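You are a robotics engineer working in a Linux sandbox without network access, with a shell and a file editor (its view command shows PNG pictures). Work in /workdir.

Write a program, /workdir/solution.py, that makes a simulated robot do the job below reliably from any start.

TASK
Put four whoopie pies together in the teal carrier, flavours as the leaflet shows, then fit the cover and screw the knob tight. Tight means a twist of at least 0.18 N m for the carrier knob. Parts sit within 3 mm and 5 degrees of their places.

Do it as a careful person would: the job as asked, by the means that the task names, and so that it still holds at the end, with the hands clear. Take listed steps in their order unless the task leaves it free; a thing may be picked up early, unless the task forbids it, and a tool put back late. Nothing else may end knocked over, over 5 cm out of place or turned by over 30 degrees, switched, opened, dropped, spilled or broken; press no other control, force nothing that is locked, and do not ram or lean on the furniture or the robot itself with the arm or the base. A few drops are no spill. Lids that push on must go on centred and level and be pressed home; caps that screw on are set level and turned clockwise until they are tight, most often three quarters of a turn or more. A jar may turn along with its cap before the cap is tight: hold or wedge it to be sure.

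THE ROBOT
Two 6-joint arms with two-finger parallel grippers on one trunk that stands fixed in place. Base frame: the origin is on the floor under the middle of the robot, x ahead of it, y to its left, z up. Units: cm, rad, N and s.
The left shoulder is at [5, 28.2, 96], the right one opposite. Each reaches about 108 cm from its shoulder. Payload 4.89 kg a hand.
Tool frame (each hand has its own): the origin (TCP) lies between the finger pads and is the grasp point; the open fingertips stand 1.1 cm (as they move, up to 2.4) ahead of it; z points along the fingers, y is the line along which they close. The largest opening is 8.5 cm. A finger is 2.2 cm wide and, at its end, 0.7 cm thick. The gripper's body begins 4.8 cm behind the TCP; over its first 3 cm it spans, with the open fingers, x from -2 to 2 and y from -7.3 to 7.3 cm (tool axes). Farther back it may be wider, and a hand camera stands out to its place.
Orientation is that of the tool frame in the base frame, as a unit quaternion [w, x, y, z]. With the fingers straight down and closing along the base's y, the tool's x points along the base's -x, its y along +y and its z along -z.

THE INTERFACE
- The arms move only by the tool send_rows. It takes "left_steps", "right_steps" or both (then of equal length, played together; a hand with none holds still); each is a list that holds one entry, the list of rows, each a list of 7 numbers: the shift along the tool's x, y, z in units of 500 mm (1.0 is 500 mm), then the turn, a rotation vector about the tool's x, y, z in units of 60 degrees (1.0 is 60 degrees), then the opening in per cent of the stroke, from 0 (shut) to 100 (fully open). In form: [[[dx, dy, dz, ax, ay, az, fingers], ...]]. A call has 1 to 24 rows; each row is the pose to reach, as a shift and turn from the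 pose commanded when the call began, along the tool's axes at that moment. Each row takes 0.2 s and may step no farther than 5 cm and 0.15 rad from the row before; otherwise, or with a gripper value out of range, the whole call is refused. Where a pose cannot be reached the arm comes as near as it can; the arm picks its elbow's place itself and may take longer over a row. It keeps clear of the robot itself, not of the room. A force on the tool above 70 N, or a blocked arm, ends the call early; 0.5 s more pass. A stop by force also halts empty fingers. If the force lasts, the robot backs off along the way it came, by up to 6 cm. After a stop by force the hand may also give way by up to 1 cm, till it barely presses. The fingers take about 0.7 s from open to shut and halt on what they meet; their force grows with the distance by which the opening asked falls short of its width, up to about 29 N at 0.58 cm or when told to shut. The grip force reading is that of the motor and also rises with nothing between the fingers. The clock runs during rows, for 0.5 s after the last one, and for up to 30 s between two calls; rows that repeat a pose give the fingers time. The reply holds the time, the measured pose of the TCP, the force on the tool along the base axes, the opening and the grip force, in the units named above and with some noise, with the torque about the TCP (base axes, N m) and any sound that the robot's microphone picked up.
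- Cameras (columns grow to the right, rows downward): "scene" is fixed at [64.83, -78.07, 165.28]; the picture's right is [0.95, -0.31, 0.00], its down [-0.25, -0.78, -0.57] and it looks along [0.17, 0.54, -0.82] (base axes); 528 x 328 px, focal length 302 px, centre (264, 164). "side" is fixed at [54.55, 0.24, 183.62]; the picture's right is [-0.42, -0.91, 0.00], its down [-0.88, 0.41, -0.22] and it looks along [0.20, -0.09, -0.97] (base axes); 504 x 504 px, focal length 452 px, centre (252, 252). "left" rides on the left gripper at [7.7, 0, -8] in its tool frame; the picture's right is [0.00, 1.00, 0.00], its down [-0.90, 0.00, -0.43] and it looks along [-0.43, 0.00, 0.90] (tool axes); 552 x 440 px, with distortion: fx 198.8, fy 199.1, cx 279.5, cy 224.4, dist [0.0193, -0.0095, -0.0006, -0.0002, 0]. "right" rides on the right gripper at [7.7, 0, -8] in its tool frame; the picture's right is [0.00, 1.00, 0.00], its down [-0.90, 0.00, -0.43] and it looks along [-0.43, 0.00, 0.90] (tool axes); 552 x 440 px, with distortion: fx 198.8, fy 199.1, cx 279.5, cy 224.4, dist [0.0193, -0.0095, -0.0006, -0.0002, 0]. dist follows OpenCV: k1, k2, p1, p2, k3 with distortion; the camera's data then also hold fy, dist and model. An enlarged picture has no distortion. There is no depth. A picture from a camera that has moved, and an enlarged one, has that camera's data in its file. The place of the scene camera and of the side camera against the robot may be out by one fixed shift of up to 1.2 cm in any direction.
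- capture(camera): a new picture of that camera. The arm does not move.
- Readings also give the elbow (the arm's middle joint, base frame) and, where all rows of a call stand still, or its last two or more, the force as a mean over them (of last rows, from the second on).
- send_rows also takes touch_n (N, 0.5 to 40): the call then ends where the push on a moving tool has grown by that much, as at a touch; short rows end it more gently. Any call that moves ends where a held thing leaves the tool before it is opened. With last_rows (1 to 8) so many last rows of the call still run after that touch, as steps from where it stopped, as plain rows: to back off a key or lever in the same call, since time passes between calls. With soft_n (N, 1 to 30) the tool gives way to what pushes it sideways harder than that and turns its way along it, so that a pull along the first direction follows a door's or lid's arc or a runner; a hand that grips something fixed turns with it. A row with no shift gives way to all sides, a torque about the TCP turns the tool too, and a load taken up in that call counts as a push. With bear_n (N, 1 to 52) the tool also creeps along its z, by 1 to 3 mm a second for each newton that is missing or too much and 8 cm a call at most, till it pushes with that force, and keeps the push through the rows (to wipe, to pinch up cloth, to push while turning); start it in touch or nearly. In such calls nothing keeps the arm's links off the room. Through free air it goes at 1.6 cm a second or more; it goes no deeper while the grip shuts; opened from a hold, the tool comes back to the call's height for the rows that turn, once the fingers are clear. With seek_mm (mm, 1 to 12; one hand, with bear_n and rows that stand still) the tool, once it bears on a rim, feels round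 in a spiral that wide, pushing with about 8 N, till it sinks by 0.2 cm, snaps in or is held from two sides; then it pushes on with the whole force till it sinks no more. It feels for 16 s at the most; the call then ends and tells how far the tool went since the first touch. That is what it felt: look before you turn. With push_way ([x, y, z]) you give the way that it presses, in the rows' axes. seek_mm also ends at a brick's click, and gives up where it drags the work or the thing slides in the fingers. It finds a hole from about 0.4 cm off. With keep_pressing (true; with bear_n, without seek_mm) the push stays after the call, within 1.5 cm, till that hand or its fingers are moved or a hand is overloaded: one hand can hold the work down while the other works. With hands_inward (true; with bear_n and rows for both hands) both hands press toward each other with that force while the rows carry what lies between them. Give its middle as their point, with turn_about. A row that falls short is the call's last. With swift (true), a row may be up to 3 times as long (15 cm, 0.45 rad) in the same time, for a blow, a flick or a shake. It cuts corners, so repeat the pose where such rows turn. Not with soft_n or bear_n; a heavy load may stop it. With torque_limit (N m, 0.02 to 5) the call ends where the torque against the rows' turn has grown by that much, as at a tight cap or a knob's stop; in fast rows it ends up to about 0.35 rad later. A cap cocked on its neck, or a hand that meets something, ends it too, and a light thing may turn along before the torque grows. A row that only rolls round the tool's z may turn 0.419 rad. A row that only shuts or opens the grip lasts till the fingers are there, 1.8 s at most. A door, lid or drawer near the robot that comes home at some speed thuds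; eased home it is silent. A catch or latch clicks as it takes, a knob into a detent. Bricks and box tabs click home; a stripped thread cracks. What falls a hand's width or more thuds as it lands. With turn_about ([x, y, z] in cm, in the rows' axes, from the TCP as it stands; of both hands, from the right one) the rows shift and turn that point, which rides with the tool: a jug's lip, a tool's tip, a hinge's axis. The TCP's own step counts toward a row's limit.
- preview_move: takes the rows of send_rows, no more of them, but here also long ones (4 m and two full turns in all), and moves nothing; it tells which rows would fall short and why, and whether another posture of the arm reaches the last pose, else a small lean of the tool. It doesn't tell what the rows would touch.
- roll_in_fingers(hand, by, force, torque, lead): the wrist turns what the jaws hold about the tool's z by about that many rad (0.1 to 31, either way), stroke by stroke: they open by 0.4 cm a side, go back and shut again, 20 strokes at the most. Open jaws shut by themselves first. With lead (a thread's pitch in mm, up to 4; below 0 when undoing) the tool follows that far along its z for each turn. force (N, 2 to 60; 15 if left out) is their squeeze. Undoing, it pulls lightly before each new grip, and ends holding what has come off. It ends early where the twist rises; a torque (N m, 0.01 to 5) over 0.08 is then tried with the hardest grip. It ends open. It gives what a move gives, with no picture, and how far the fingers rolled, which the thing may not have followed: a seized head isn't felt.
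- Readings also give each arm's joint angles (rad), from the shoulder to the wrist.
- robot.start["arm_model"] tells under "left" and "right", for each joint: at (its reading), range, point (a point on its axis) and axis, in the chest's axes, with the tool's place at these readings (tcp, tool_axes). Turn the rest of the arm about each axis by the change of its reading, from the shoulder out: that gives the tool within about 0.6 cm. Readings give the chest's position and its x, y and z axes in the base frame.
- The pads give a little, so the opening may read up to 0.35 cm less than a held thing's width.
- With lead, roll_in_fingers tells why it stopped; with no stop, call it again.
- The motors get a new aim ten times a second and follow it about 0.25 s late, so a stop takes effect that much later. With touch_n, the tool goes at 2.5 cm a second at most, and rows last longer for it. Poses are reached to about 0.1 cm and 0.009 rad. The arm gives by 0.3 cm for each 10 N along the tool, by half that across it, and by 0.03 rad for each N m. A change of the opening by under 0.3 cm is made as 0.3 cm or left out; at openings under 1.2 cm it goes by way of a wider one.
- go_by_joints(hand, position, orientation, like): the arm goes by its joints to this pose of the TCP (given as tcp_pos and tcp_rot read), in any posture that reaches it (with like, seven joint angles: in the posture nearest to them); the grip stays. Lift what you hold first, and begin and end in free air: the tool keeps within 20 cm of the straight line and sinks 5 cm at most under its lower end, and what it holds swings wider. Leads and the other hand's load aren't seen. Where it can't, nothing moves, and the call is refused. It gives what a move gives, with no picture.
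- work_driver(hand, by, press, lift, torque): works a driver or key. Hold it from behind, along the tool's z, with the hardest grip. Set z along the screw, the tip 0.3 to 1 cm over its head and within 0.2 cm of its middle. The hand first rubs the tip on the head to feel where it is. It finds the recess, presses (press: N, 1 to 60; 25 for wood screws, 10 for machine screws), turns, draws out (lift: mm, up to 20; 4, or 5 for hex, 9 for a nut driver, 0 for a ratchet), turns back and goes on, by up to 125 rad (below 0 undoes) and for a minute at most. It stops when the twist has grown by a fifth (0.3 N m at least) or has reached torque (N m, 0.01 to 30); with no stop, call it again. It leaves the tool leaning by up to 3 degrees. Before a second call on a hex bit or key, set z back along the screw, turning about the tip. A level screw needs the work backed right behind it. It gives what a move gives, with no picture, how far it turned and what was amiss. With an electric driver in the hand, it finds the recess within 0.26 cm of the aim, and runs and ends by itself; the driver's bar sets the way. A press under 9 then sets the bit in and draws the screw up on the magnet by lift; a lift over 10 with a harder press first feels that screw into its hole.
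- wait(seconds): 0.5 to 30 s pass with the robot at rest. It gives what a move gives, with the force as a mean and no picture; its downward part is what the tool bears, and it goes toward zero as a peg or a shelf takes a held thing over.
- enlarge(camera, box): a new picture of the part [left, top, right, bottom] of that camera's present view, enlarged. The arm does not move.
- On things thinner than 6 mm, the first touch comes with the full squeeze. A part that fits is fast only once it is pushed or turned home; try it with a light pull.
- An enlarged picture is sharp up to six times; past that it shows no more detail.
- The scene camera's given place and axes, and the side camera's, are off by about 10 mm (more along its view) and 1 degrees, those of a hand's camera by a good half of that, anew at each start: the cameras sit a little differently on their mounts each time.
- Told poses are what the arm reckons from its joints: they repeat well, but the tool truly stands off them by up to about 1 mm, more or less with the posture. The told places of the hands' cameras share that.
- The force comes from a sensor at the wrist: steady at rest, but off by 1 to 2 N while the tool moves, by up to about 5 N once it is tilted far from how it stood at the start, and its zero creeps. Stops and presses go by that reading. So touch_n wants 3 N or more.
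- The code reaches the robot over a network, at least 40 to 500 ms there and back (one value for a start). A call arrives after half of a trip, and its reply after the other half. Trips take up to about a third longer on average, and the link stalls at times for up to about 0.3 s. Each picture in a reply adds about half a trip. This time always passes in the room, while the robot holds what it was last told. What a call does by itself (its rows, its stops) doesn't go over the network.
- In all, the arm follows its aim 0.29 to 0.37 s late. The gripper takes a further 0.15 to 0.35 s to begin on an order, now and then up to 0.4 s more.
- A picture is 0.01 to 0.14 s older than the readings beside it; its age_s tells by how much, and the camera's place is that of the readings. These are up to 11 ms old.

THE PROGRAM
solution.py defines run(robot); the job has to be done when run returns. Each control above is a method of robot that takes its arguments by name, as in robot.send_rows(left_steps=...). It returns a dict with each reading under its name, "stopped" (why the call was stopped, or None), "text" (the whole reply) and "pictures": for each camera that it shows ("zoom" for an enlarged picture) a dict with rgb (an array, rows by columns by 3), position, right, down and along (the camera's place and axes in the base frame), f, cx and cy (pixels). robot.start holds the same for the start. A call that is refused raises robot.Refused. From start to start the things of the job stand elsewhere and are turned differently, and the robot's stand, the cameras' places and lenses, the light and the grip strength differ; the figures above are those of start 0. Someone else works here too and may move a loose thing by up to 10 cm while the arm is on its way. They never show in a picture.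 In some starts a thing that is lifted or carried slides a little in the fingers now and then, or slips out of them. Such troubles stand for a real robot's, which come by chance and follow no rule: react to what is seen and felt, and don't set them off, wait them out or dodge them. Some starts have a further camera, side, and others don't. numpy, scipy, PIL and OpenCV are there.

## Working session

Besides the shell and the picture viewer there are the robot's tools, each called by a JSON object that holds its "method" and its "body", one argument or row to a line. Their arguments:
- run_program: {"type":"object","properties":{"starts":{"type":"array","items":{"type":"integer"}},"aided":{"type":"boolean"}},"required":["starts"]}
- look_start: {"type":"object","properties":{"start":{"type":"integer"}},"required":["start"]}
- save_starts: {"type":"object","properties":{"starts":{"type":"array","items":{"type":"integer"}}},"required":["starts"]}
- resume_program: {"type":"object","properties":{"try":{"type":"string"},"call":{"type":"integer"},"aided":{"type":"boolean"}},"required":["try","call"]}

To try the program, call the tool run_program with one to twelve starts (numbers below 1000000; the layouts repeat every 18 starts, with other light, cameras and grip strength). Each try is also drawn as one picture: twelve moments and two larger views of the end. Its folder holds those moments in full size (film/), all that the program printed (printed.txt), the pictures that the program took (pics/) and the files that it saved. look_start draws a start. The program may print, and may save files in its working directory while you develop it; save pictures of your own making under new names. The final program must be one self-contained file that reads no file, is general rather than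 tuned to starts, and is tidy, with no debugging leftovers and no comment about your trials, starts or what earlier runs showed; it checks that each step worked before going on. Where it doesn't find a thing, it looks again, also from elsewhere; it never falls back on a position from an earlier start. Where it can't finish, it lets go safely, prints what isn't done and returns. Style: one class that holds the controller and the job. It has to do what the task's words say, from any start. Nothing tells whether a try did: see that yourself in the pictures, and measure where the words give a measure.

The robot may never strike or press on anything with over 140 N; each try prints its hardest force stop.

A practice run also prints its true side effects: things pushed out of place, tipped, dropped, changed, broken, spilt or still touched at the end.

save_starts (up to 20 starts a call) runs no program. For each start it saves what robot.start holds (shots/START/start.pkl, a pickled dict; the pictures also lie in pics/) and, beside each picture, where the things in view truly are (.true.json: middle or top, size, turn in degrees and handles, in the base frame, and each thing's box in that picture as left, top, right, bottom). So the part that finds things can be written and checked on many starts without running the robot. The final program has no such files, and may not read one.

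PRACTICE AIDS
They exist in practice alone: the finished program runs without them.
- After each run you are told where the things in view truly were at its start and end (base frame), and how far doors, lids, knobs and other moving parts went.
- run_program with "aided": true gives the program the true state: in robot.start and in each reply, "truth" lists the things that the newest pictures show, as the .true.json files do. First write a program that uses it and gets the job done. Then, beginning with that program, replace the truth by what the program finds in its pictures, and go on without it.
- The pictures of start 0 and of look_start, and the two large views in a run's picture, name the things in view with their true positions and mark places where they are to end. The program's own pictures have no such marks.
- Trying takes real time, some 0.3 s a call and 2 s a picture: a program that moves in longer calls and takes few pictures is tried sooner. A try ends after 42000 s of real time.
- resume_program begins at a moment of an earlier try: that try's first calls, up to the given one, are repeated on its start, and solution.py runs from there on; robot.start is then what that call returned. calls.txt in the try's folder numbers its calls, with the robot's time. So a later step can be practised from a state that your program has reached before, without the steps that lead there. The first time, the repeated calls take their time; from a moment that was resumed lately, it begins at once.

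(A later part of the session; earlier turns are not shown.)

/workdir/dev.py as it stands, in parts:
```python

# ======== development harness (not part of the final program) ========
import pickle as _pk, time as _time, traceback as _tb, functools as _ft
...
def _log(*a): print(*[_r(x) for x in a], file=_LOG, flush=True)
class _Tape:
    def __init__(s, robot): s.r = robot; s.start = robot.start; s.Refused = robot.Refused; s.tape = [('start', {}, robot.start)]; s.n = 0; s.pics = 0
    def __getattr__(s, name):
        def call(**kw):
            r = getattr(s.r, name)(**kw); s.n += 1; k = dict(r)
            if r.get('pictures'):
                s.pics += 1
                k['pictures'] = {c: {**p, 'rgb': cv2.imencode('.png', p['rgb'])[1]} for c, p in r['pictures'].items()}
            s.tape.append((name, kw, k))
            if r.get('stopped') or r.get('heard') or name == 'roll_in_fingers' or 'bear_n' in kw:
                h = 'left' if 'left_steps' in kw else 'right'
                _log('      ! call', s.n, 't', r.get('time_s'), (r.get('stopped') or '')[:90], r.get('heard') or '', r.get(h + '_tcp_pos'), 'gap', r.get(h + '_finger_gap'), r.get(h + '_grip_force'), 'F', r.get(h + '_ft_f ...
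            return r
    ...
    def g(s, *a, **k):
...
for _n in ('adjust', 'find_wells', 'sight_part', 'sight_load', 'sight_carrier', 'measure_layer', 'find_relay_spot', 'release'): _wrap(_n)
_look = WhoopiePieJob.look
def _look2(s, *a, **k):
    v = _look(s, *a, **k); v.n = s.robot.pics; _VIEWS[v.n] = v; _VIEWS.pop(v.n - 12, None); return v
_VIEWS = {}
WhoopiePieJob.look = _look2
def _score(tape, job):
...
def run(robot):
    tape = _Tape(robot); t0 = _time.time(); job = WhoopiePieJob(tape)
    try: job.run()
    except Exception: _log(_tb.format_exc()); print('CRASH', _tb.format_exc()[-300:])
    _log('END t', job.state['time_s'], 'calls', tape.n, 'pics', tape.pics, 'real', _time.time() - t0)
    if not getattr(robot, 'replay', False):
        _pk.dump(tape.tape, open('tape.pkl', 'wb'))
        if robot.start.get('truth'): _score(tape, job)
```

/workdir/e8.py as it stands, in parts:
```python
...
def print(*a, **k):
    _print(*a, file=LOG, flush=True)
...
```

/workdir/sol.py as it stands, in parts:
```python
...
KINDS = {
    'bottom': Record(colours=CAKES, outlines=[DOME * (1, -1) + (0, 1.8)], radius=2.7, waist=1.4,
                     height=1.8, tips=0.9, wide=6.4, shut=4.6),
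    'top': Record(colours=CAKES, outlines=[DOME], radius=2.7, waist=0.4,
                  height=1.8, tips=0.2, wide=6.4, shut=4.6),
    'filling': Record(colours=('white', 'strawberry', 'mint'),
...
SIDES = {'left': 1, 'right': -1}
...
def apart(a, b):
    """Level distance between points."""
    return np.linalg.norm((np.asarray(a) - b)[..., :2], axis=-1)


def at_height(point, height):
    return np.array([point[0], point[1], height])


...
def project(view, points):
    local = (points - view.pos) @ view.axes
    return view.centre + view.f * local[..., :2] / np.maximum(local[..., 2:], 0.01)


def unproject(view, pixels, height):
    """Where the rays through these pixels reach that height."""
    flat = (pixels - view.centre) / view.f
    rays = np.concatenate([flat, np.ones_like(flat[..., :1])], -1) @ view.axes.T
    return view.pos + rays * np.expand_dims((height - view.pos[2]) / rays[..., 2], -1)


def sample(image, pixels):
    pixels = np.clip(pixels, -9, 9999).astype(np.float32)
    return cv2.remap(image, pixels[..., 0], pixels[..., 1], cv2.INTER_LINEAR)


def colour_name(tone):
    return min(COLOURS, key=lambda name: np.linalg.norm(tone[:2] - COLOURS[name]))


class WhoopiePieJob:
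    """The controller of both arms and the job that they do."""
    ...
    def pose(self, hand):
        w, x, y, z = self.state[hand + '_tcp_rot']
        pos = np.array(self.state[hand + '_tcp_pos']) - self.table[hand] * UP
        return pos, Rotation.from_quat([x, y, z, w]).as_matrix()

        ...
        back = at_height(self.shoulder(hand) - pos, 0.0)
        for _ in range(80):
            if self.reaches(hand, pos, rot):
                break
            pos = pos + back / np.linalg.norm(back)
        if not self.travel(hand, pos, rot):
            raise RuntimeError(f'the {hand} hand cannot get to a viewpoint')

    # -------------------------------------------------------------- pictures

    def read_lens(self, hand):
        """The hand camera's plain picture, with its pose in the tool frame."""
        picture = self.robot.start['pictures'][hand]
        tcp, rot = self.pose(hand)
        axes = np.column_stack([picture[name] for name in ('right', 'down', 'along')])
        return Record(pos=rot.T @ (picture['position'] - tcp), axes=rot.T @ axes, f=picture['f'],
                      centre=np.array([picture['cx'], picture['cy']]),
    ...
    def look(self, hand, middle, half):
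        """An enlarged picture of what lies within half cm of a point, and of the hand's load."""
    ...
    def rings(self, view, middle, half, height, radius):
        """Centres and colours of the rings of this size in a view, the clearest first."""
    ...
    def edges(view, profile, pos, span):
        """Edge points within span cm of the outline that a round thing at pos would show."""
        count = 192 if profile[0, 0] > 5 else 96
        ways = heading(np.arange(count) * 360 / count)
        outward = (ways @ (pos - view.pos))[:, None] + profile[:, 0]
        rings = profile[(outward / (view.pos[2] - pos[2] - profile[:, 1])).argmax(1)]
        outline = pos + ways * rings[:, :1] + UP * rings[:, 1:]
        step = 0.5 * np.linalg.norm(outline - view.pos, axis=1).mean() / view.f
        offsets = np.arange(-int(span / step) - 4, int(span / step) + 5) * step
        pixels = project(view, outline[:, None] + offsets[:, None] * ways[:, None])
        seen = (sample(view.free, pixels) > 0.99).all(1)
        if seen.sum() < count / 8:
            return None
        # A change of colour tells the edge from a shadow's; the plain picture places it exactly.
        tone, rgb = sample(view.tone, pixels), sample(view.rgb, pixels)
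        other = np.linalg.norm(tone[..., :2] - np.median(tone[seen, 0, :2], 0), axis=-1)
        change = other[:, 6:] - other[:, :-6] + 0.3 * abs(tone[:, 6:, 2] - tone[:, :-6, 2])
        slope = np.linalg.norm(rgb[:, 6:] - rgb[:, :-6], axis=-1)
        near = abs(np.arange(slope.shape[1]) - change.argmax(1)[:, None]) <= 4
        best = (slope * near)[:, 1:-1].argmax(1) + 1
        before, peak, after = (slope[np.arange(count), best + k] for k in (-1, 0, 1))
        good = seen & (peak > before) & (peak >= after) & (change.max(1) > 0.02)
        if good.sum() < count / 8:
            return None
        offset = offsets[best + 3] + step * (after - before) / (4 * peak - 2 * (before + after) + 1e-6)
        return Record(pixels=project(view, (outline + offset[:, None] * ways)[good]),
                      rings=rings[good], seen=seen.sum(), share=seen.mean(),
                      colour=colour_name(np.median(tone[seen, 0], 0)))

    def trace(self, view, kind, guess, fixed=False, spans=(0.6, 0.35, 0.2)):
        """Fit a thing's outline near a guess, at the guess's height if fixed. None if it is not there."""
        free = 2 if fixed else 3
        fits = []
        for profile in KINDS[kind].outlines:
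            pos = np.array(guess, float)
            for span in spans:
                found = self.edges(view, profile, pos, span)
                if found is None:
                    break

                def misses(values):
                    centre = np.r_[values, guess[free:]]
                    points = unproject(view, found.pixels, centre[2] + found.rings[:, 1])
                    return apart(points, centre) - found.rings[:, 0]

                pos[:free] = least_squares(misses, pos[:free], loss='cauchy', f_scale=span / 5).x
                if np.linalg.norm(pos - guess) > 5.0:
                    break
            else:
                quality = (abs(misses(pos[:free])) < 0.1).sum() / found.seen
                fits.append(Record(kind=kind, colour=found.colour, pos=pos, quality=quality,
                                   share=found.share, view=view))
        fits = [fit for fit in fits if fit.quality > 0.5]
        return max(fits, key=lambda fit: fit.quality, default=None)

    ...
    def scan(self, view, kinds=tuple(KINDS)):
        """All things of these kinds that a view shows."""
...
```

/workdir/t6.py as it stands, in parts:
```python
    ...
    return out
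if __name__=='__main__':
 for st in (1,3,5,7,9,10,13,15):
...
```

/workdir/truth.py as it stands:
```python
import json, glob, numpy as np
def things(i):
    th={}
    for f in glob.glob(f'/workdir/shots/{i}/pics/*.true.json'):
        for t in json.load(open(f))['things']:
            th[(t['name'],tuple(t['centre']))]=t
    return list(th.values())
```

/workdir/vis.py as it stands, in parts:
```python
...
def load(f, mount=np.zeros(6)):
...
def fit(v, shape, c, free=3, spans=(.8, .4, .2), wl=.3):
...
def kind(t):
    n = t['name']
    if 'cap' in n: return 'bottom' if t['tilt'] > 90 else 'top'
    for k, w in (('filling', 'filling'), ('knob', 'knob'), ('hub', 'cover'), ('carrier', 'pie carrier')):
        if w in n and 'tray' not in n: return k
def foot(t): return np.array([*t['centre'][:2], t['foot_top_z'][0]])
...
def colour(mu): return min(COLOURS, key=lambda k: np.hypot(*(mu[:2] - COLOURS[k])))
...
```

```bash
cd /workdir && python - <<'E'
s=open('dev.py').read()
s=s.replace("""    v = _look(s, *a, **k); v.n = s.robot.pics; _VIEWS[v.n] = v; _VIEWS.pop(v.n - 12, None); return v
_VIEWS = {}
""","""    import copy
    snap = copy.deepcopy({k2: x for k2, x in vars(s).items() if k2 != 'robot'}); snap['state'] = {k2: x for k2, x in snap['state'].items() if k2 not in ('pictures', 'truth', 'text')}
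    v = _look(s, *a, **k); v.n = s.robot.pics; _SNAPS[v.n] = (snap, a, s.robot.n, sys._getframe(1).f_code.co_name)
    if v.n > _MAXPICS: raise KeyboardInterrupt('too many pictures')
    return v
import sys
_SNAPS = {}; _MAXPICS = 190
""")
s=s.replace("except Exception: _log(_tb","except BaseException: _log(_tb")
s=s.replace("    if not getattr(robot, 'replay', False):","    _pk.dump(_SNAPS, open('snaps.pkl', 'wb'))\n    if not getattr(robot, 'replay', False):")
s=s.replace("_look = WhoopiePieJob.look","""_move = WhoopiePieJob.move
def _move2(s, hand, pos, rot=None, *a, **k):
    n = s.robot.n; r = _move(s, hand, pos, rot, *a, **k)
    if not r or s.robot.n - n > 2: _log('      ~ move', hand, pos, rot, r, 'calls', s.robot.n - n, 'off', s.pose(hand)[0] - pos, s.pose(hand)[1], sys._getframe(1).f_code.co_name)
    return r
WhoopiePieJob.move = _move2
_look = WhoopiePieJob.look""")
open('dev.py','w').write(s)
E
cat > rp.py <<'E'
"""replay helpers"""
import pickle, cv2, numpy as np, os, sys, copy, functools, importlib
sys.path.insert(0,'/workdir')
@functools.lru_cache(3)
def tape(run): return pickle.load(open(f'/workdir/runs/{run}/tape.pkl','rb'))
@functools.lru_cache(3)
def snaps(run): return pickle.load(open(f'/workdir/runs/{run}/snaps.pkl','rb'))
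def unpack(r):
    r=dict(r)
    if r.get('pictures'): r['pictures']={c:{**p,'rgb':cv2.imdecode(p['rgb'],1) if p['rgb'].ndim<3 else p['rgb']} for c,p in r['pictures'].items()}
    return r
class Fake:
    replay=True
    class Refused(Exception): pass
    def __init__(s,T,i=0): s.T=T; s.i=i; s.start=T[0][2]
    def __getattr__(s,name):
        def call(**kw):
            s.i+=1; assert s.T[s.i][0]==name,(s.i,name,s.T[s.i][0]); return unpack(s.T[s.i][2])
        return call
def at(run,n):
    """job (current sol.py) and view number n of a run"""
    import sol
    snap,a,call,who=snaps(run)[n]
    job=sol.WhoopiePieJob(Fake(tape(run),call-1)); vars(job).update(copy.deepcopy(snap))
    v=job.look(*a); v.n=n; v.who=who
    return job,v
def show(job,v,fits=(),extra=(),gain=True):
    import sol
    im=v.rgb[...,::-1]; im=np.clip((im/np.percentile(im,99))**.7*255,0,255).astype(np.uint8).copy()
    im[(v.free<.5)&(cv2.dilate(v.free,np.ones((3,3)))>.5)]=(255,0,255)
    for f in fits:
        if f is None: continue
        for prof in sol.KINDS[f.kind].outlines[:1] if not hasattr(f,'profile') else [f.profile]:
            e=job.edges(v,prof,f.pos,.2)
            if e is None: continue
            res=sol.apart(sol.unproject(v,e.pixels,f.pos[2]+e.rings[:,1]),f.pos)-e.rings[:,0]
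            for p,r in zip(e.pixels,res): cv2.circle(im,tuple(np.round(p).astype(int)),1,(0,255,0) if abs(r)<.1 else (0,0,255),-1)
        p=sol.project(v,f.pos+[0,0,sol.KINDS[f.kind].waist]).astype(int)
        cv2.putText(im,'%s %.2f z%.1f'%(f.kind[:3],getattr(f,'quality',0),f.pos[2]),(p[0]-40,p[1]),0,.4,(0,255,255),1)
    for P in extra:
        for p in sol.project(v,np.atleast_2d(P)): cv2.circle(im,tuple(np.round(p).astype(int)),1,(255,255,0),-1)
    cv2.putText(im,str(v.n),(3,14),0,.5,(0,255,255),1)
    return im
def sheet(ims,cols=3,out='/workdir/v/a.png',sc=1):
    ims=[cv2.resize(i,None,fx=sc,fy=sc,interpolation=cv2.INTER_AREA) for i in ims] if sc!=1 else ims
    H=max(i.shape[0] for i in ims); W=max(i.shape[1] for i in ims)
    o=np.zeros((H*((len(ims)+cols-1)//cols),W*cols,3),np.uint8)
    for j,i in enumerate(ims): o[j//cols*H:j//cols*H+i.shape[0],j%cols*W:j%cols*W+i.shape[1]]=i
    cv2.imwrite(out,o)
if __name__=='__main__':
    run=sys.argv[1]; src=open(f'/workdir/runs/{run}/solution.py').read().split('# ======== development')[0]+open('/workdir/dev.py').read()
    os.makedirs('/tmp/rp',exist_ok=True); os.chdir('/tmp/rp'); g={'__name__':'x'}; exec(src,g)
    if len(sys.argv)>2: g['_MAXPICS']=int(sys.argv[2])
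    g['run'](Fake(tape(run))); os.system(f'cp snaps.pkl /workdir/runs/{run}/; cp log.txt /workdir/runs/{run}/log2.txt')
E
time python rp.py 012_start9 110; grep -n '~ move' runs/012_start9/log2.txt | head -30 | cut -c1-200; sed -n 120,175p runs/012_start9/log.txt | cut -c1-170
```

```text
  sight_part -> left <bottom chocolate [82.24, 25.46, 0.4] s=True> 13.00 = view61
  sight_part -> left <bottom chocolate [82.23, 25.45, 0.4] s=True> 5.00 = view62
 pick -> = True [-0.04, -0.0, 3.01] 4.77 3.10 yaw0 lean-0
 put_down [73.26, 8.43, 0.4] t 357.60
  release -> = <bottom chocolate [73.29, 8.41, 0.45] s=True>
 recover t 371.60
 pick right <bottom chocolate [73.29, 8.41, 0.45] s=True> 0 t 371.60
  sight_part -> right <bottom chocolate [73.2, 8.45, 0.4] s=True> 13.00 = view63
  sight_part -> right <bottom chocolate [73.21, 8.45, 0.4] s=True> 5.00 = view64
 pick -> = True [0.01, 0.0, 3.09] 4.77 2.80 yaw-0 lean-0
 sight_load -> view65 = None [-0.03, 0.19, 3.09] 4.77 3.30
 sight_carrier -> view65 = <carrier teal [78.37, -12.02, -0.01] q=0.97 s=0.83> d [-0.01, 0.01, -0.01]
 sight_load -> view66 = None [0.0, -0.09, 3.09] 4.77 2.70
 sight_carrier -> view66 = <carrier teal [78.38, -12.0, -0.01] q=0.91 s=0.59> d [0.0, 0.02, -0.01]
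 release -> = <bottom chocolate [81.27, -17.25, 1.42] s=True>
 sight_carrier -> view67 = <carrier teal [78.39, -12.04, -0.01] q=0.96 s=0.97> d [0.02, -0.04, -0.01]
 measure_layer -> view67 2 bottom chocolate = None
add_layer 2 t 418.40
 pick right <bottom chocolate [81.27, -17.25, 1.42] s=True> 0 t 418.40
  sight_part -> right <bottom chocolate [81.27, -17.25, 1.42] s=True> 13.00 = None
 pick -> = False
 recover t 420.70
 pick right <bottom chocolate [81.57, 8.38, 0.4] s=False> 4 t 420.70
  sight_part -> right <bottom chocolate [81.5, 8.42, 0.4] s=True> 13.00 = view69
  sight_part -> right <bottom chocolate [81.53, 8.38, 0.4] s=True> 5.00 = view70
 pick -> = True [0.09, 0.0, 3.13] 4.81 4.60 yaw0 lean4
 sight_load -> view71 = None [0.01, 0.02, 3.14] 4.81 3.80
 sight_carrier -> view71 = <carrier teal [78.38, -12.03, -0.02] q=0.96 s=0.88> d [-0.01, 0.01, -0.02]
      ! call 225 t 453.90 stopped in row 18 (right hand): the force on the tool changed by as much as was asked; the  [81.06, -17.25, 80.35] gap 4.81 3.70 F [0.20, 0.10, 
 sight_load -> view72 = None [-0.02, -0.03, 3.14] 4.81 3.50
 sight_carrier -> view72 = <carrier teal [78.36, -12.03, -0.0] q=0.96 s=0.88> d [-0.02, -0.0, -0.0]
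      ! call 230 t 464.30 stopped in row 18 (right hand): the force on the tool changed by as much as was asked; the  [81.02, -17.17, 80.19] gap 4.81 3.80 F [0.60, -0.30,
 sight_load -> view73 = None [-0.05, 0.04, 3.14] 4.81 3.30
 sight_carrier -> view73 = <carrier teal [78.36, -12.02, -0.01] q=0.96 s=0.88> d [-0.0, 0.01, -0.01]
      ! call 235 t 474.60 stopped in row 18 (right hand): the force on the tool changed by as much as was asked; the  [80.99, -17.25, 80.12] gap 4.81 3.50 F [0.40, 0.00, 
 sight_load -> view74 = None [-0.14, -0.02, 3.15] 4.81 4.20
 sight_carrier -> view74 = <carrier teal [78.36, -12.05, -0.03] q=0.96 s=0.88> d [0.0, -0.02, -0.03]
      ! call 240 t 485.40 stopped in row 18 (right hand): the force on the tool changed by as much as was asked; the  [80.89, -17.20, 80.00] gap 4.81 3.50 F [0.20, -0.20,
 recover t 485.40
  put_down [81.53, 8.38, 0.4] t 485.40
   release -> = <bottom chocolate [81.5, 8.35, 0.38] s=True>
 inspect t 502.60
  sight_carrier -> view75 = <carrier teal [78.38, -12.02, -0.03] q=0.99 s=1.00> d [0.02, 0.03, -0.03]
  measure_layer -> view75 0 bottom red velvet = [0.05, 0.07, 0.0]
  measure_layer -> view75 1 bottom vanilla = [-0.03, -0.09, 0.0]
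 inspect -> = True
add_layer 2 t 505.20
 pick right <bottom chocolate [81.21, -17.05, 1.4] s=False> 0 t 505.20
  sight_part -> right <bottom chocolate [81.21, -17.05, 1.4] s=False> 13.00 = None
 pick -> = False
 recover t 508.10
 pick right <bottom chocolate [81.5, 8.35, 0.38] s=True> 4 t 508.10
  sight_part -> right <bottom chocolate [81.22, 8.4, 0.4] s=True> 13.00 = view77
  sight_part -> right <bottom chocolate [81.27, 8.4, 0.4] s=True> 5.00 = view78
      ! call 258 t 527.30 stopped in row 3 (right hand): the held thing left the tool; the commanded pose is now the  [81.20, 8.46, 77.44] gap 4.85 7.00 F [-0.70, -0.20, 
 pick -> = True [0.18, -0.0, 3.0] 4.77 4.30 yaw-0 lean4Traceback (most recent call last):
  File "/workdir/rp.py", line 54, in <module>
    g['run'](Fake(tape(run))); os.system(f'cp snaps.pkl /workdir/runs/{run}/; cp log.txt /workdir/runs/{run}/log2.txt')
                  ~~~~^^^^^
  File "/workdir/rp.py", line 5, in tape
    def tape(run): return pickle.load(open(f'/workdir/runs/{run}/tape.pkl','rb'))
                                      ~~~~^^^^^^^^^^^^^^^^^^^^^^^^^^^^^^^^^^^^^^
FileNotFoundError: [Errno 2] No such file or directory: '/workdir/runs/012_start9/tape.pkl'

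real	0m0.480s
user	0m0.522s
sys	0m0.071s
grep: runs/012_start9/log2.txt: No such file or directory
```

```bash
cd /workdir && ls -la runs/012_start9 | head -20; ls runs/012_start9/pics | wc -l; ls runs/012_start9/pics | sed -n 9,16p; head -12 runs/012_start9/calls.txt | cut -c1-200; cat runs/012_start9/printed.txt; ls -la runs/011_start9/002_left_cal.pkl
```

```text
total 1588
drwxr-xr-x  4 agent agent    4096 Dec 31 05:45 .
drwxr-xr-x 20 agent agent    4096 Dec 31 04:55 ..
-rw-r--r--  1 agent agent   23199 Jan  1  1970 calls.txt
drwxr-xr-x  2 agent agent    4096 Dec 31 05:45 film
-rw-r--r--  1 agent agent 1440414 Jan  1  1970 film.png
-rw-r--r--  1 agent agent   54976 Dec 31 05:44 log.txt
drwxr-xr-x  2 agent agent   20480 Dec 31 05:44 pics
-rw-r--r--  1 agent agent     106 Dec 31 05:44 printed.txt
-rw-r--r--  1 agent agent   57520 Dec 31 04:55 solution.py
478
003_zoom.json
003_zoom.png
006_zoom.json
006_zoom.png
008_zoom.json
008_zoom.png
011_zoom.json
011_zoom.png
1 1.7 s send_rows
2 3.9 s send_rows
3 4.2 s enlarge
4 6.8 s send_rows
5 7.1 s enlarge
6 10.7 s send_rows
7 11.1 s enlarge
8 17.9 s send_rows
9 18.2 s enlarge
10 21.0 s send_rows
11 21.3 s enlarge
12 24.5 s send_rows
Stopped: the place of the bottom is out of reach. Not done: 10 of the 12 pie layers, the cover, the knob.
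-rw-r--r-- 1 agent agent 739359 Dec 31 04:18 runs/011_start9/002_left_cal.pkl
```

```bash
cd /workdir && python - <<'E'
s=open('dev.py').read()
s=s.replace("k['pictures'] = {c: {**p, 'rgb': cv2.imencode('.png', p['rgb'])[1]} for c, p in r['pictures'].items()}","k['pictures'] = {c: {**p, 'rgb': '%03d_%s.png' % (s.n, c)} for c, p in r['pictures'].items()}")
s=s.replace("s.tape = [('start', {}, robot.start)]","s.tape = [('start', {}, {**robot.start, 'pictures': {c: {**p, 'rgb': '000_%s.png' % c} for c, p in robot.start['pictures'].items()}})]")
s=s.replace("s.tape.append((name, kw, k))","k.pop('truth', None); s.tape.append((name, {a: (len(b[0]) if 'steps' in a else b) for a, b in kw.items()}, k))")
open('dev.py','w').write(s)
s=open('rp.py').read()
s=s.replace("def tape(run): return pickle.load(open(f'/workdir/runs/{run}/tape.pkl','rb'))","def tape(run): return run,pickle.load(open(f'/workdir/runs/{run}/tape.pkl','rb'))")
s=s.replace("def unpack(r):","def unpack(run,r):").replace("cv2.imdecode(p['rgb'],1) if p['rgb'].ndim<3 else p['rgb']","cv2.imread(f'/workdir/runs/{run}/pics/'+p['rgb'])[...,::-1].copy()")
s=s.replace("s.T=T; s.i=i; s.start=T[0][2]","s.run,s.T=T; s.i=i; s.start=unpack(s.run,s.T[0][2])").replace("return unpack(s.T[s.i][2])","return unpack(s.run,s.T[s.i][2])")
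open('rp.py','w').write(s)
E
cat > old12.py <<'E'
from rp import *
import sol, json, glob
from sol import *
Z=sorted(glob.glob('/workdir/runs/012_start9/pics/*_zoom.png'),key=lambda f:int(os.path.basename(f).split('_')[0]))
class R:
    start=pickle.load(open('/workdir/shots/9/start.pkl','rb'))
    def enlarge(s,**k): return {'pictures':{'zoom':s.p}}
def old(n,hand,gap,middle,half):
    r=R(); job=sol.WhoopiePieJob(r); j=json.load(open(Z[n-1][:-3]+'json')); j={k:np.array(v) if isinstance(v,list) else v for k,v in j.items()}
    j['rgb']=cv2.imread(Z[n-1])[...,::-1].copy(); r.p=j; L=job.lens[hand]
    rot=np.c_[j['right'],j['down'],j['along']]@L.axes.T; q=Rotation.from_matrix(rot).as_quat()
    job.state.update({hand+'_tcp_pos':j['position']-rot@L.pos,hand+'_tcp_rot':[q[3],*q[:3]],hand+'_finger_gap':gap})
    job.table={'right':74.06,'left':74.04}; job.mount={'right':np.r_[.46,-.31,.23,np.radians([.19,.19,-.43])],'left':np.r_[.23,-.31,-.3,np.radians([-.75,-.06,-.02])]}
    job.calibrated={'left','right'}; job.carrier=np.array([78.4,-12,0]); job.carrier_yaw=-16.3; job.paper={'right':.095,'left':.107}
    v=job.look(hand,np.array(middle,float),half); v.n=n; return job,v
if __name__=='__main__':
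    ims=[]
    for n,h,g,m,half in ((19,'right',6.4,(73,8.6,1.8),13),(20,'left',8.5,(75,12,.4),20),(25,'right',8.5,(76,-44,1.5),38),(28,'left',8.5,(76,8,1.5),38),(67,'right',6.4,(78.4,-12,1.4),12),(68,'right',6.4,(81.3,-17.2,2.8),13)):
        job,v=old(n,h,g,m,half); F=job.scan(v); print(n,job.pose(h)[0].round(1),v.rgb.shape,round(v.f),[(f.kind,f.colour[:3],f.pos.round(2).tolist(),round(f.quality,2)) for f in F])
        ims.append(show(job,v,F))
    sheet(ims)
E
python old12.py | sed 's/np.float64//g'
```

```text
19 [73.   8.5 13.6] (443, 552, 3) 364 [('bottom', 'red', [72.99, 8.7, 0.26], (0.9)), ('bottom', 'van', [73.23, 17.31, 0.38], (0.95)), ('bottom', 'cho', [81.64, 8.39, 0.32], (0.94)), ('top', 'cho', [73.59, 26.03, 0.37], (1.0)), ('cover', 'tea', [72.56, -2.31, -0.58], (0.73))]
20 [74.3  9.5 22. ] (443, 552, 3) 311 [('carrier', 'tea', [78.47, -12.06, 0.02], (0.85)), ('bottom', 'van', [89.76, 8.01, 0.22], (0.86)), ('top', 'red', [90.72, 16.6, 0.3], (1.0)), ('bottom', 'van', [73.21, 17.04, 0.88], (0.78)), ('top', 'cho', [82.09, 16.93, 0.21], (1.0)), ('top', 'cho', [73.7, 25.9, 0.27], (1.0)), ('bottom', 'cho', [81.6, 8.28, 0.39], (0.82)), ('bottom', 'cho', [82.3, 25.51, 0.3], (1.0)), ('cover', 'tea', [71.3, -8.04, 1.78], (0.74))]
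25 [ 75.9 -44.   29. ] (443, 552, 3) 308 [('carrier', 'tea', [78.45, -11.88, -0.15], (1.0)), ('filling', 'str', [73.15, -32.44, -0.21], (0.92)), ('filling', 'min', [64.8, -32.42, 0.59], (0.78)), ('filling', 'whi', [81.64, -32.91, 0.24], (1.0)), ('filling', 'whi', [64.35, -40.21, -0.42], (1.0))]
28 [76.  8. 29.] (443, 552, 3) 308 [('carrier', 'tea', [78.45, -12.08, 0.04], (0.88)), ('top', 'red', [90.72, 16.61, 0.22], (1.0)), ('bottom', 'van', [89.74, 7.97, 0.33], (1.0)), ('bottom', 'red', [73.06, 8.55, -0.04], (0.73)), ('top', 'cho', [82.06, 16.93, 0.15], (1.0)), ('bottom', 'van', [73.21, 16.85, 1.71], (0.73)), ('top', 'cho', [73.68, 25.89, 0.22], (1.0)), ('bottom', 'cho', [81.65, 8.26, 0.25], (0.75)), ('bottom', 'cho', [82.33, 25.57, 0.12], (1.0)), ('knob', 'whi', [89.89, 24.41, 1.9], (0.89)), ('cover', 'tea', [81.26, -6.72, -0.5], (0.8)), ('cover', 'tea', [79.25, -13.42, -0.49], (0.73))]
67 [ 81.3 -17.3  13.2] (443, 552, 3) 330 [('carrier', 'tea', [78.39, -12.04, -0.01], (0.96)), ('bottom', 'van', [83.64, -9.22, 1.34], (0.82)), ('bottom', 'red', [73.18, -14.89, 1.38], (0.83))]
68 [ 81.3 -17.2  13.6] (443, 552, 3) 350 [('carrier', 'tea', [78.38, -12.03, -0.01], (0.97)), ('bottom', 'van', [83.63, -9.22, 1.36], (0.86)), ('bottom', 'red', [73.18, -14.89, 1.4], (0.82)), ('filling', 'whi', [81.58, -33.1, 0.41], (0.98))]
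```

View /workdir/v/a.png

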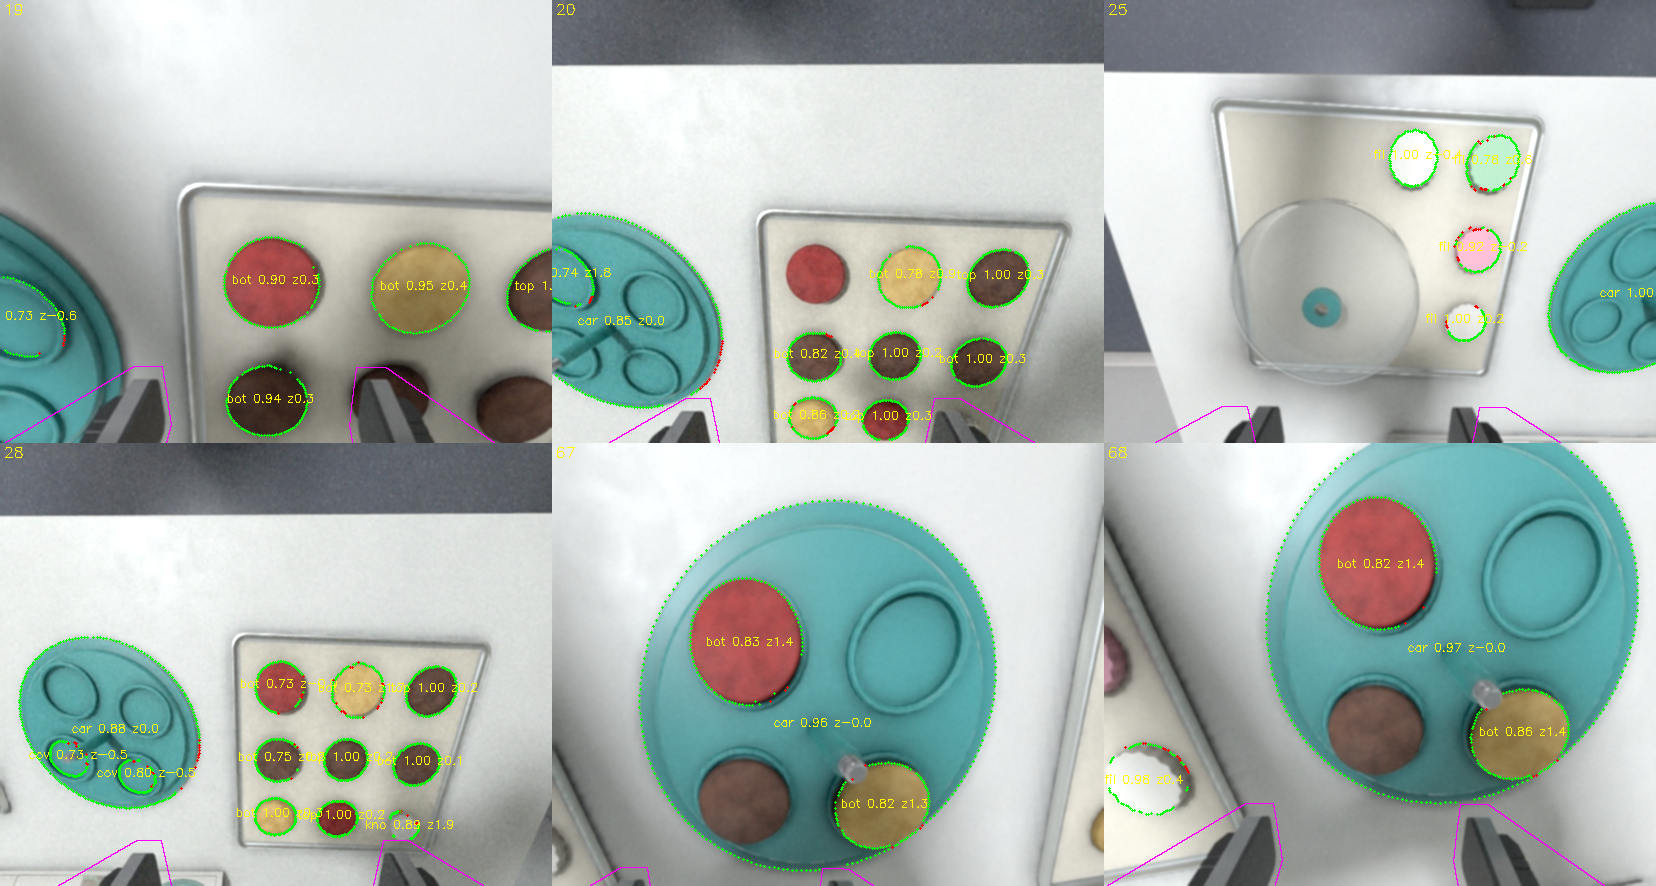

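```bash
cd /workdir && python - <<'E'
s=open('sol.py').read()
a=s.index("        # A change of colour tells the edge"); b=s.index("    def trace(self")
s=s[:a]+'''        # A change of hue tells the edge from a shadow's. It is then placed exactly by the part
        # of the colour that the background, however lit, cannot give.
        tone, rgb = sample(view.tone, pixels), sample(view.rgb, pixels)
        inside = np.median(tone[seen, 0], 0)
        other = np.minimum(np.linalg.norm(tone[..., :2] - inside[:2], axis=-1), 0.7)
        change = other[:, 6:] - other[:, :-6] + 0.2 * abs(tone[:, 6:, 2] - tone[:, :-6, 2])
        rough, rows = change.argmax(1), np.arange(count)
        behind = rgb[rows, np.minimum(rough + 9, len(offsets) - 1)] + 1.0
        behind /= np.linalg.norm(behind, axis=1, keepdims=True)
        slope = rgb[:, 6:] - rgb[:, :-6]
        slope -= 0.88 * (slope @ behind[:, :, None]) * behind[:, None]
        slope = np.linalg.norm(slope, axis=-1)
        near = abs(np.arange(slope.shape[1]) - rough[:, None]) <= 3
        best = (slope * near)[:, 1:-1].argmax(1) + 1
        before, peak, after = (slope[rows, best + k] for k in (-1, 0, 1))
        shift = (after - before) / np.maximum(4 * peak - 2 * (before + after), 1e-3)
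        offset = offsets[best + 3] + step * np.clip(shift, -0.5, 0.5)
        good = seen & (change.max(1) > 0.015) & (rough > 0) & (rough < change.shape[1] - 1)
        if good.sum() < count / 8:
            return None
        return Record(pixels=project(view, (outline + offset[:, None] * ways)[good]),
                      rings=rings[good], seen=seen.sum(), share=seen.mean(), colour=colour_name(inside),
                      background=colour_name(np.median(tone[seen, -1], 0)))

'''+s[b:]
s=s.replace("share=found.share, view=view))","share=found.share, background=found.background, profile=profile,\n                                   view=view))")
open('sol.py','w').write(s)
E
python old12.py | sed 's/np.float64//g'; python - <<'E'
from old12 import *
job,v=old(25,'right',8.5,(76,-44,1.5),38)
for n in range(1,10):
    job,v=old(n,'right',8.5,(76,-44,1.5),38); f=job.trace(v,'cover',np.array([77.8,-49.2,.4]))
    print(n,f and (f.pos.round(2),f.quality))
E
```

```text
19 [73.   8.5 13.6] (443, 552, 3) 364 [('bottom', 'red', [73.08, 8.69, 0.06], (1.0)), ('bottom', 'van', [73.32, 17.37, 0.24], (1.0)), ('bottom', 'cho', [81.72, 8.39, 0.24], (0.98)), ('top', 'cho', [73.63, 26.1, 0.28], (1.0)), ('bottom', 'cho', [82.14, 25.59, 0.45], (0.98)), ('cover', 'tea', [72.48, -2.26, -0.47], (0.81))]
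20 [74.3  9.5 22. ] (443, 552, 3) 311 [('carrier', 'tea', [78.59, -12.42, -0.25], (0.93)), ('top', 'van', [90.65, 7.91, 0.01], (1.0)), ('top', 'red', [91.16, 16.71, -0.2], (1.0)), ('bottom', 'red', [73.16, 8.53, -0.16], (1.0)), ('bottom', 'van', [73.45, 17.29, -0.1], (1.0)), ('top', 'cho', [82.15, 16.96, 0.1], (1.0)), ('top', 'cho', [73.73, 25.97, 0.13], (1.0)), ('bottom', 'cho', [81.77, 8.24, 0.11], (0.89)), ('bottom', 'cho', [82.38, 25.6, 0.16], (1.0)), ('cover', 'tea', [71.28, -8.07, 1.76], (0.74))]
25 [ 75.9 -44.   29. ] (443, 552, 3) 308 [('carrier', 'tea', [78.5, -11.59, -0.27], (0.96)), ('filling', 'str', [73.19, -32.37, -0.24], (0.98)), ('filling', 'min', [64.62, -31.8, -0.87], (0.86)), ('filling', 'whi', [81.6, -32.95, 0.39], (1.0)), ('filling', 'whi', [64.36, -40.21, -0.32], (1.0)), ('cover', 'tea', [77.85, -49.16, 0.12], (0.79))]
28 [76.  8. 29.] (443, 552, 3) 308 [('carrier', 'tea', [78.55, -12.32, -0.24], (1.0)), ('top', 'red', [91.17, 16.76, -0.47], (0.89)), ('top', 'van', [90.73, 7.93, -0.3], (1.0)), ('top', 'red', [73.12, 8.55, 0.71], (1.0)), ('top', 'cho', [82.13, 16.97, -0.02], (1.0)), ('bottom', 'van', [73.42, 17.32, -0.27], (0.99)), ('top', 'cho', [73.72, 26.01, -0.01], (1.0)), ('bottom', 'cho', [81.75, 8.25, 0.01], (0.84)), ('bottom', 'cho', [82.41, 25.67, -0.07], (1.0))]
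67 [ 81.3 -17.3  13.2] (443, 552, 3) 330 [('carrier', 'tea', [78.41, -12.03, -0.05], (1.0)), ('bottom', 'cho', [81.43, -17.22, 1.09], (1.0)), ('bottom', 'van', [83.62, -9.23, 1.36], (0.93)), ('bottom', 'red', [73.13, -14.92, 1.13], (1.0))]
68 [ 81.3 -17.2  13.6] (443, 552, 3) 350 [('carrier', 'tea', [78.4, -12.03, -0.05], (1.0)), ('bottom', 'cho', [81.42, -17.21, 1.09], (1.0)), ('bottom', 'van', [83.61, -9.23, 1.37], (0.93)), ('bottom', 'red', [73.12, -14.91, 1.14], (1.0)), ('filling', 'whi', [81.57, -33.05, 0.47], (1.0))]
1 (array([ 77.98, -49.56,  -0.21]), np.float64(0.8020833333333334))
2 (array([ 77.81, -49.14,   0.26]), np.float64(0.8333333333333334))
3 None
4 None
5 None
6 None
7 None
8 None
9 None
```

View /workdir/v/a.png

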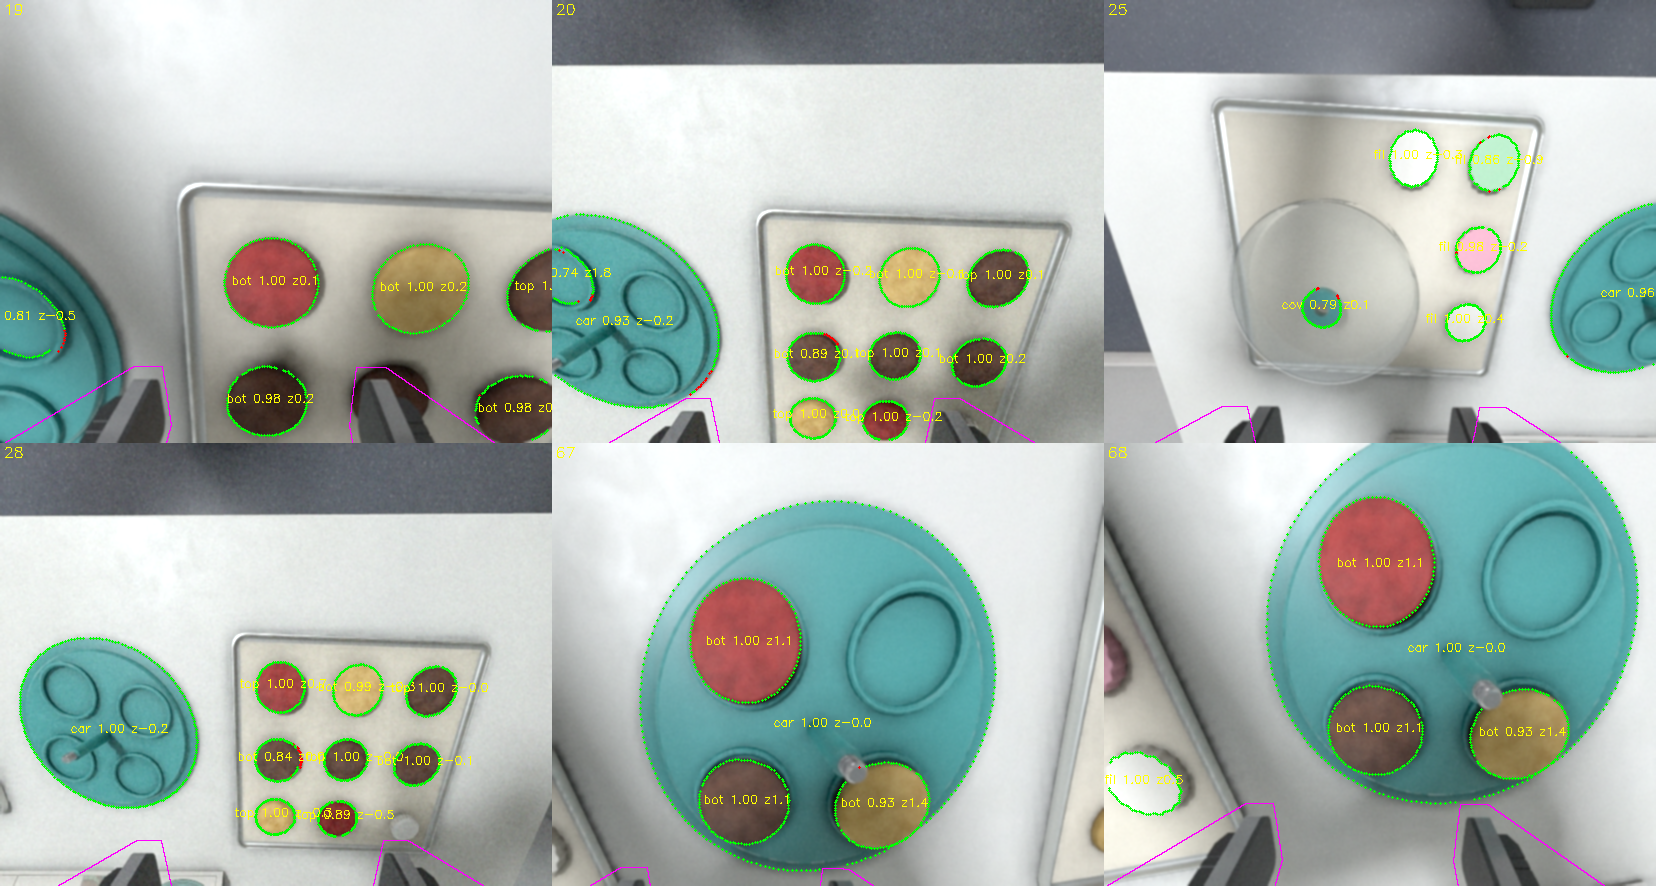

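```bash
cd /workdir && cat > old11.py <<'E'
from rp import *
import sol, glob, collections
from sol import *
from truth import things
from vis import kind, foot
M=pickle.load(open('/workdir/mounts.pkl','rb'))
class R:
    def enlarge(s,**k): return {'pictures':{'zoom':s.p}}
def old(st,f,half=14):
    r=R(); r.start=pickle.load(open(f'/workdir/shots/{st}/start.pkl','rb')); job=sol.WhoopiePieJob(r); d=pickle.load(open(f,'rb')); r.p=d['pic']
    hand='left' if '_left' in f else 'right'; job.state.update(d['last']); job.table={'right':74.,'left':74.}; job.mount={h:M[st,h] for h in SIDES}; job.calibrated=set(SIDES)
    v=job.look(hand,at_height(job.pose(hand)[0],1.5),half); v.n=int(os.path.basename(f)[:3]); return job,v
if __name__=='__main__':
  for st in (1,3,5,7,9,10,13,15):
    B=collections.defaultdict(list)
    for f in sorted(glob.glob(f'runs/011_start{st}/00*_left_*.pkl')):
        job,v=old(st,f)
        for t in things(st):
            if kind(t) in ('top','bottom','knob','carrier'):
                p=foot(t)-[0,0,74]; fit=job.trace(v,kind(t),p)
                if fit and fit.share>.8 and fit.quality>.8:
                    h=v.pos[2]-p[2]-KINDS[fit.kind].waist; dr=(fit.pos[2]-p[2])/h*KINDS[fit.kind].radius
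                    B[t['name'][:3]+kind(t)[0]+('S' if 'survey' in f else '')].append(dr*v.f/np.linalg.norm(v.pos-p))
    print(st,' '.join('%s %+.2f'%(k,np.median(B[k])) for k in sorted(B)))
E
python old11.py
```

```text
1 cark +0.37 carkS -0.47 chob -0.59 chobS -0.24 chot -0.41 chotS -0.18 piecS -0.73 redb -0.63 redbS -0.43 redt -0.60 redtS -0.59 vanb -0.64 vanbS -0.33 vant -0.38 vantS -0.42
3 cark +0.49 carkS -0.59 chob -0.42 chobS -0.38 chot -0.21 chotS -0.26 redb -0.47 redbS -0.52 redt -0.51 vanb -0.35 vanbS -0.27 vant -0.21 vantS -0.50
5 cark +0.29 carkS -0.48 chob -0.54 chobS -0.16 chot -0.30 chotS -0.11 redb -0.64 redbS -0.33 redt -0.35 redtS -0.38 vanb -0.63 vanbS -0.27 vant -0.27 vantS -0.35
7 cark +0.38 carkS +0.46 chob -0.45 chobS -0.24 chot -0.25 chotS -0.12 redb -0.58 redbS -0.50 redt -0.43 redtS -0.56 vanb -0.58 vanbS -0.34 vant -0.18 vantS -0.41
9 cark +0.47 carkS +0.30 chob -0.32 chobS -0.17 chot -0.05 chotS -0.01 redb -0.51 redbS -0.45 redt -0.23 redtS -0.50 vanb -0.42 vanbS -0.30 vant -0.11 vantS -0.42
10 cark +0.39 carkS -0.41 chob -0.32 chobS -0.20 chot -0.18 chotS -0.16 redb -0.40 redbS -0.27 redt -0.32 redtS -0.42 vanb -0.30 vanbS -0.18 vant -0.14 vantS -0.28
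13 cark +0.34 carkS -0.46 chob -0.71 chobS -0.37 chot -0.51 chotS -0.25 redb -0.71 redbS -0.47 redt -0.68 redtS -0.68 vanb -0.68 vanbS -0.32 vant -0.40 vantS -0.42
15 cark +0.69 carkS +0.43 chob -0.34 chobS -0.22 chot -0.19 chotS -0.17 redb -0.45 redbS -0.44 redt -0.40 redtS -0.58 vanb -0.36 vanbS -0.22 vant -0.06 vantS -0.35
```

```bash
cd /workdir && sed -i 's/offset = offsets\[best + 3\] + step \* np.clip(shift, -0.5, 0.5)/offset = offsets[best + 3] + step * (np.clip(shift, -0.5, 0.5) + 0.8)/' sol.py && python - <<'E'
from old11 import *
ims=[]
for st,pat in ((9,'002_left*'),(13,'003_left*'),(5,'001_left*'),(9,'033_right*'),(13,'04?_right_pick*'),(15,'009_right*'),(1,'008_right*'),(7,'010_right*')):
    job,v=old(st,sorted(glob.glob(f'runs/011_start{st}/{pat}.pkl'))[0])
    t=cv2.medianBlur(cv2.GaussianBlur(v.tone[...,0]-v.tone[...,1],(0,0),2),5)
    ims.append(cv2.applyColorMap(np.uint8(np.clip((t+.1)/.4,0,1)*255),cv2.COLORMAP_TURBO))
sheet(ims,4,sc=.75)
E
```

```text
(no output)
```

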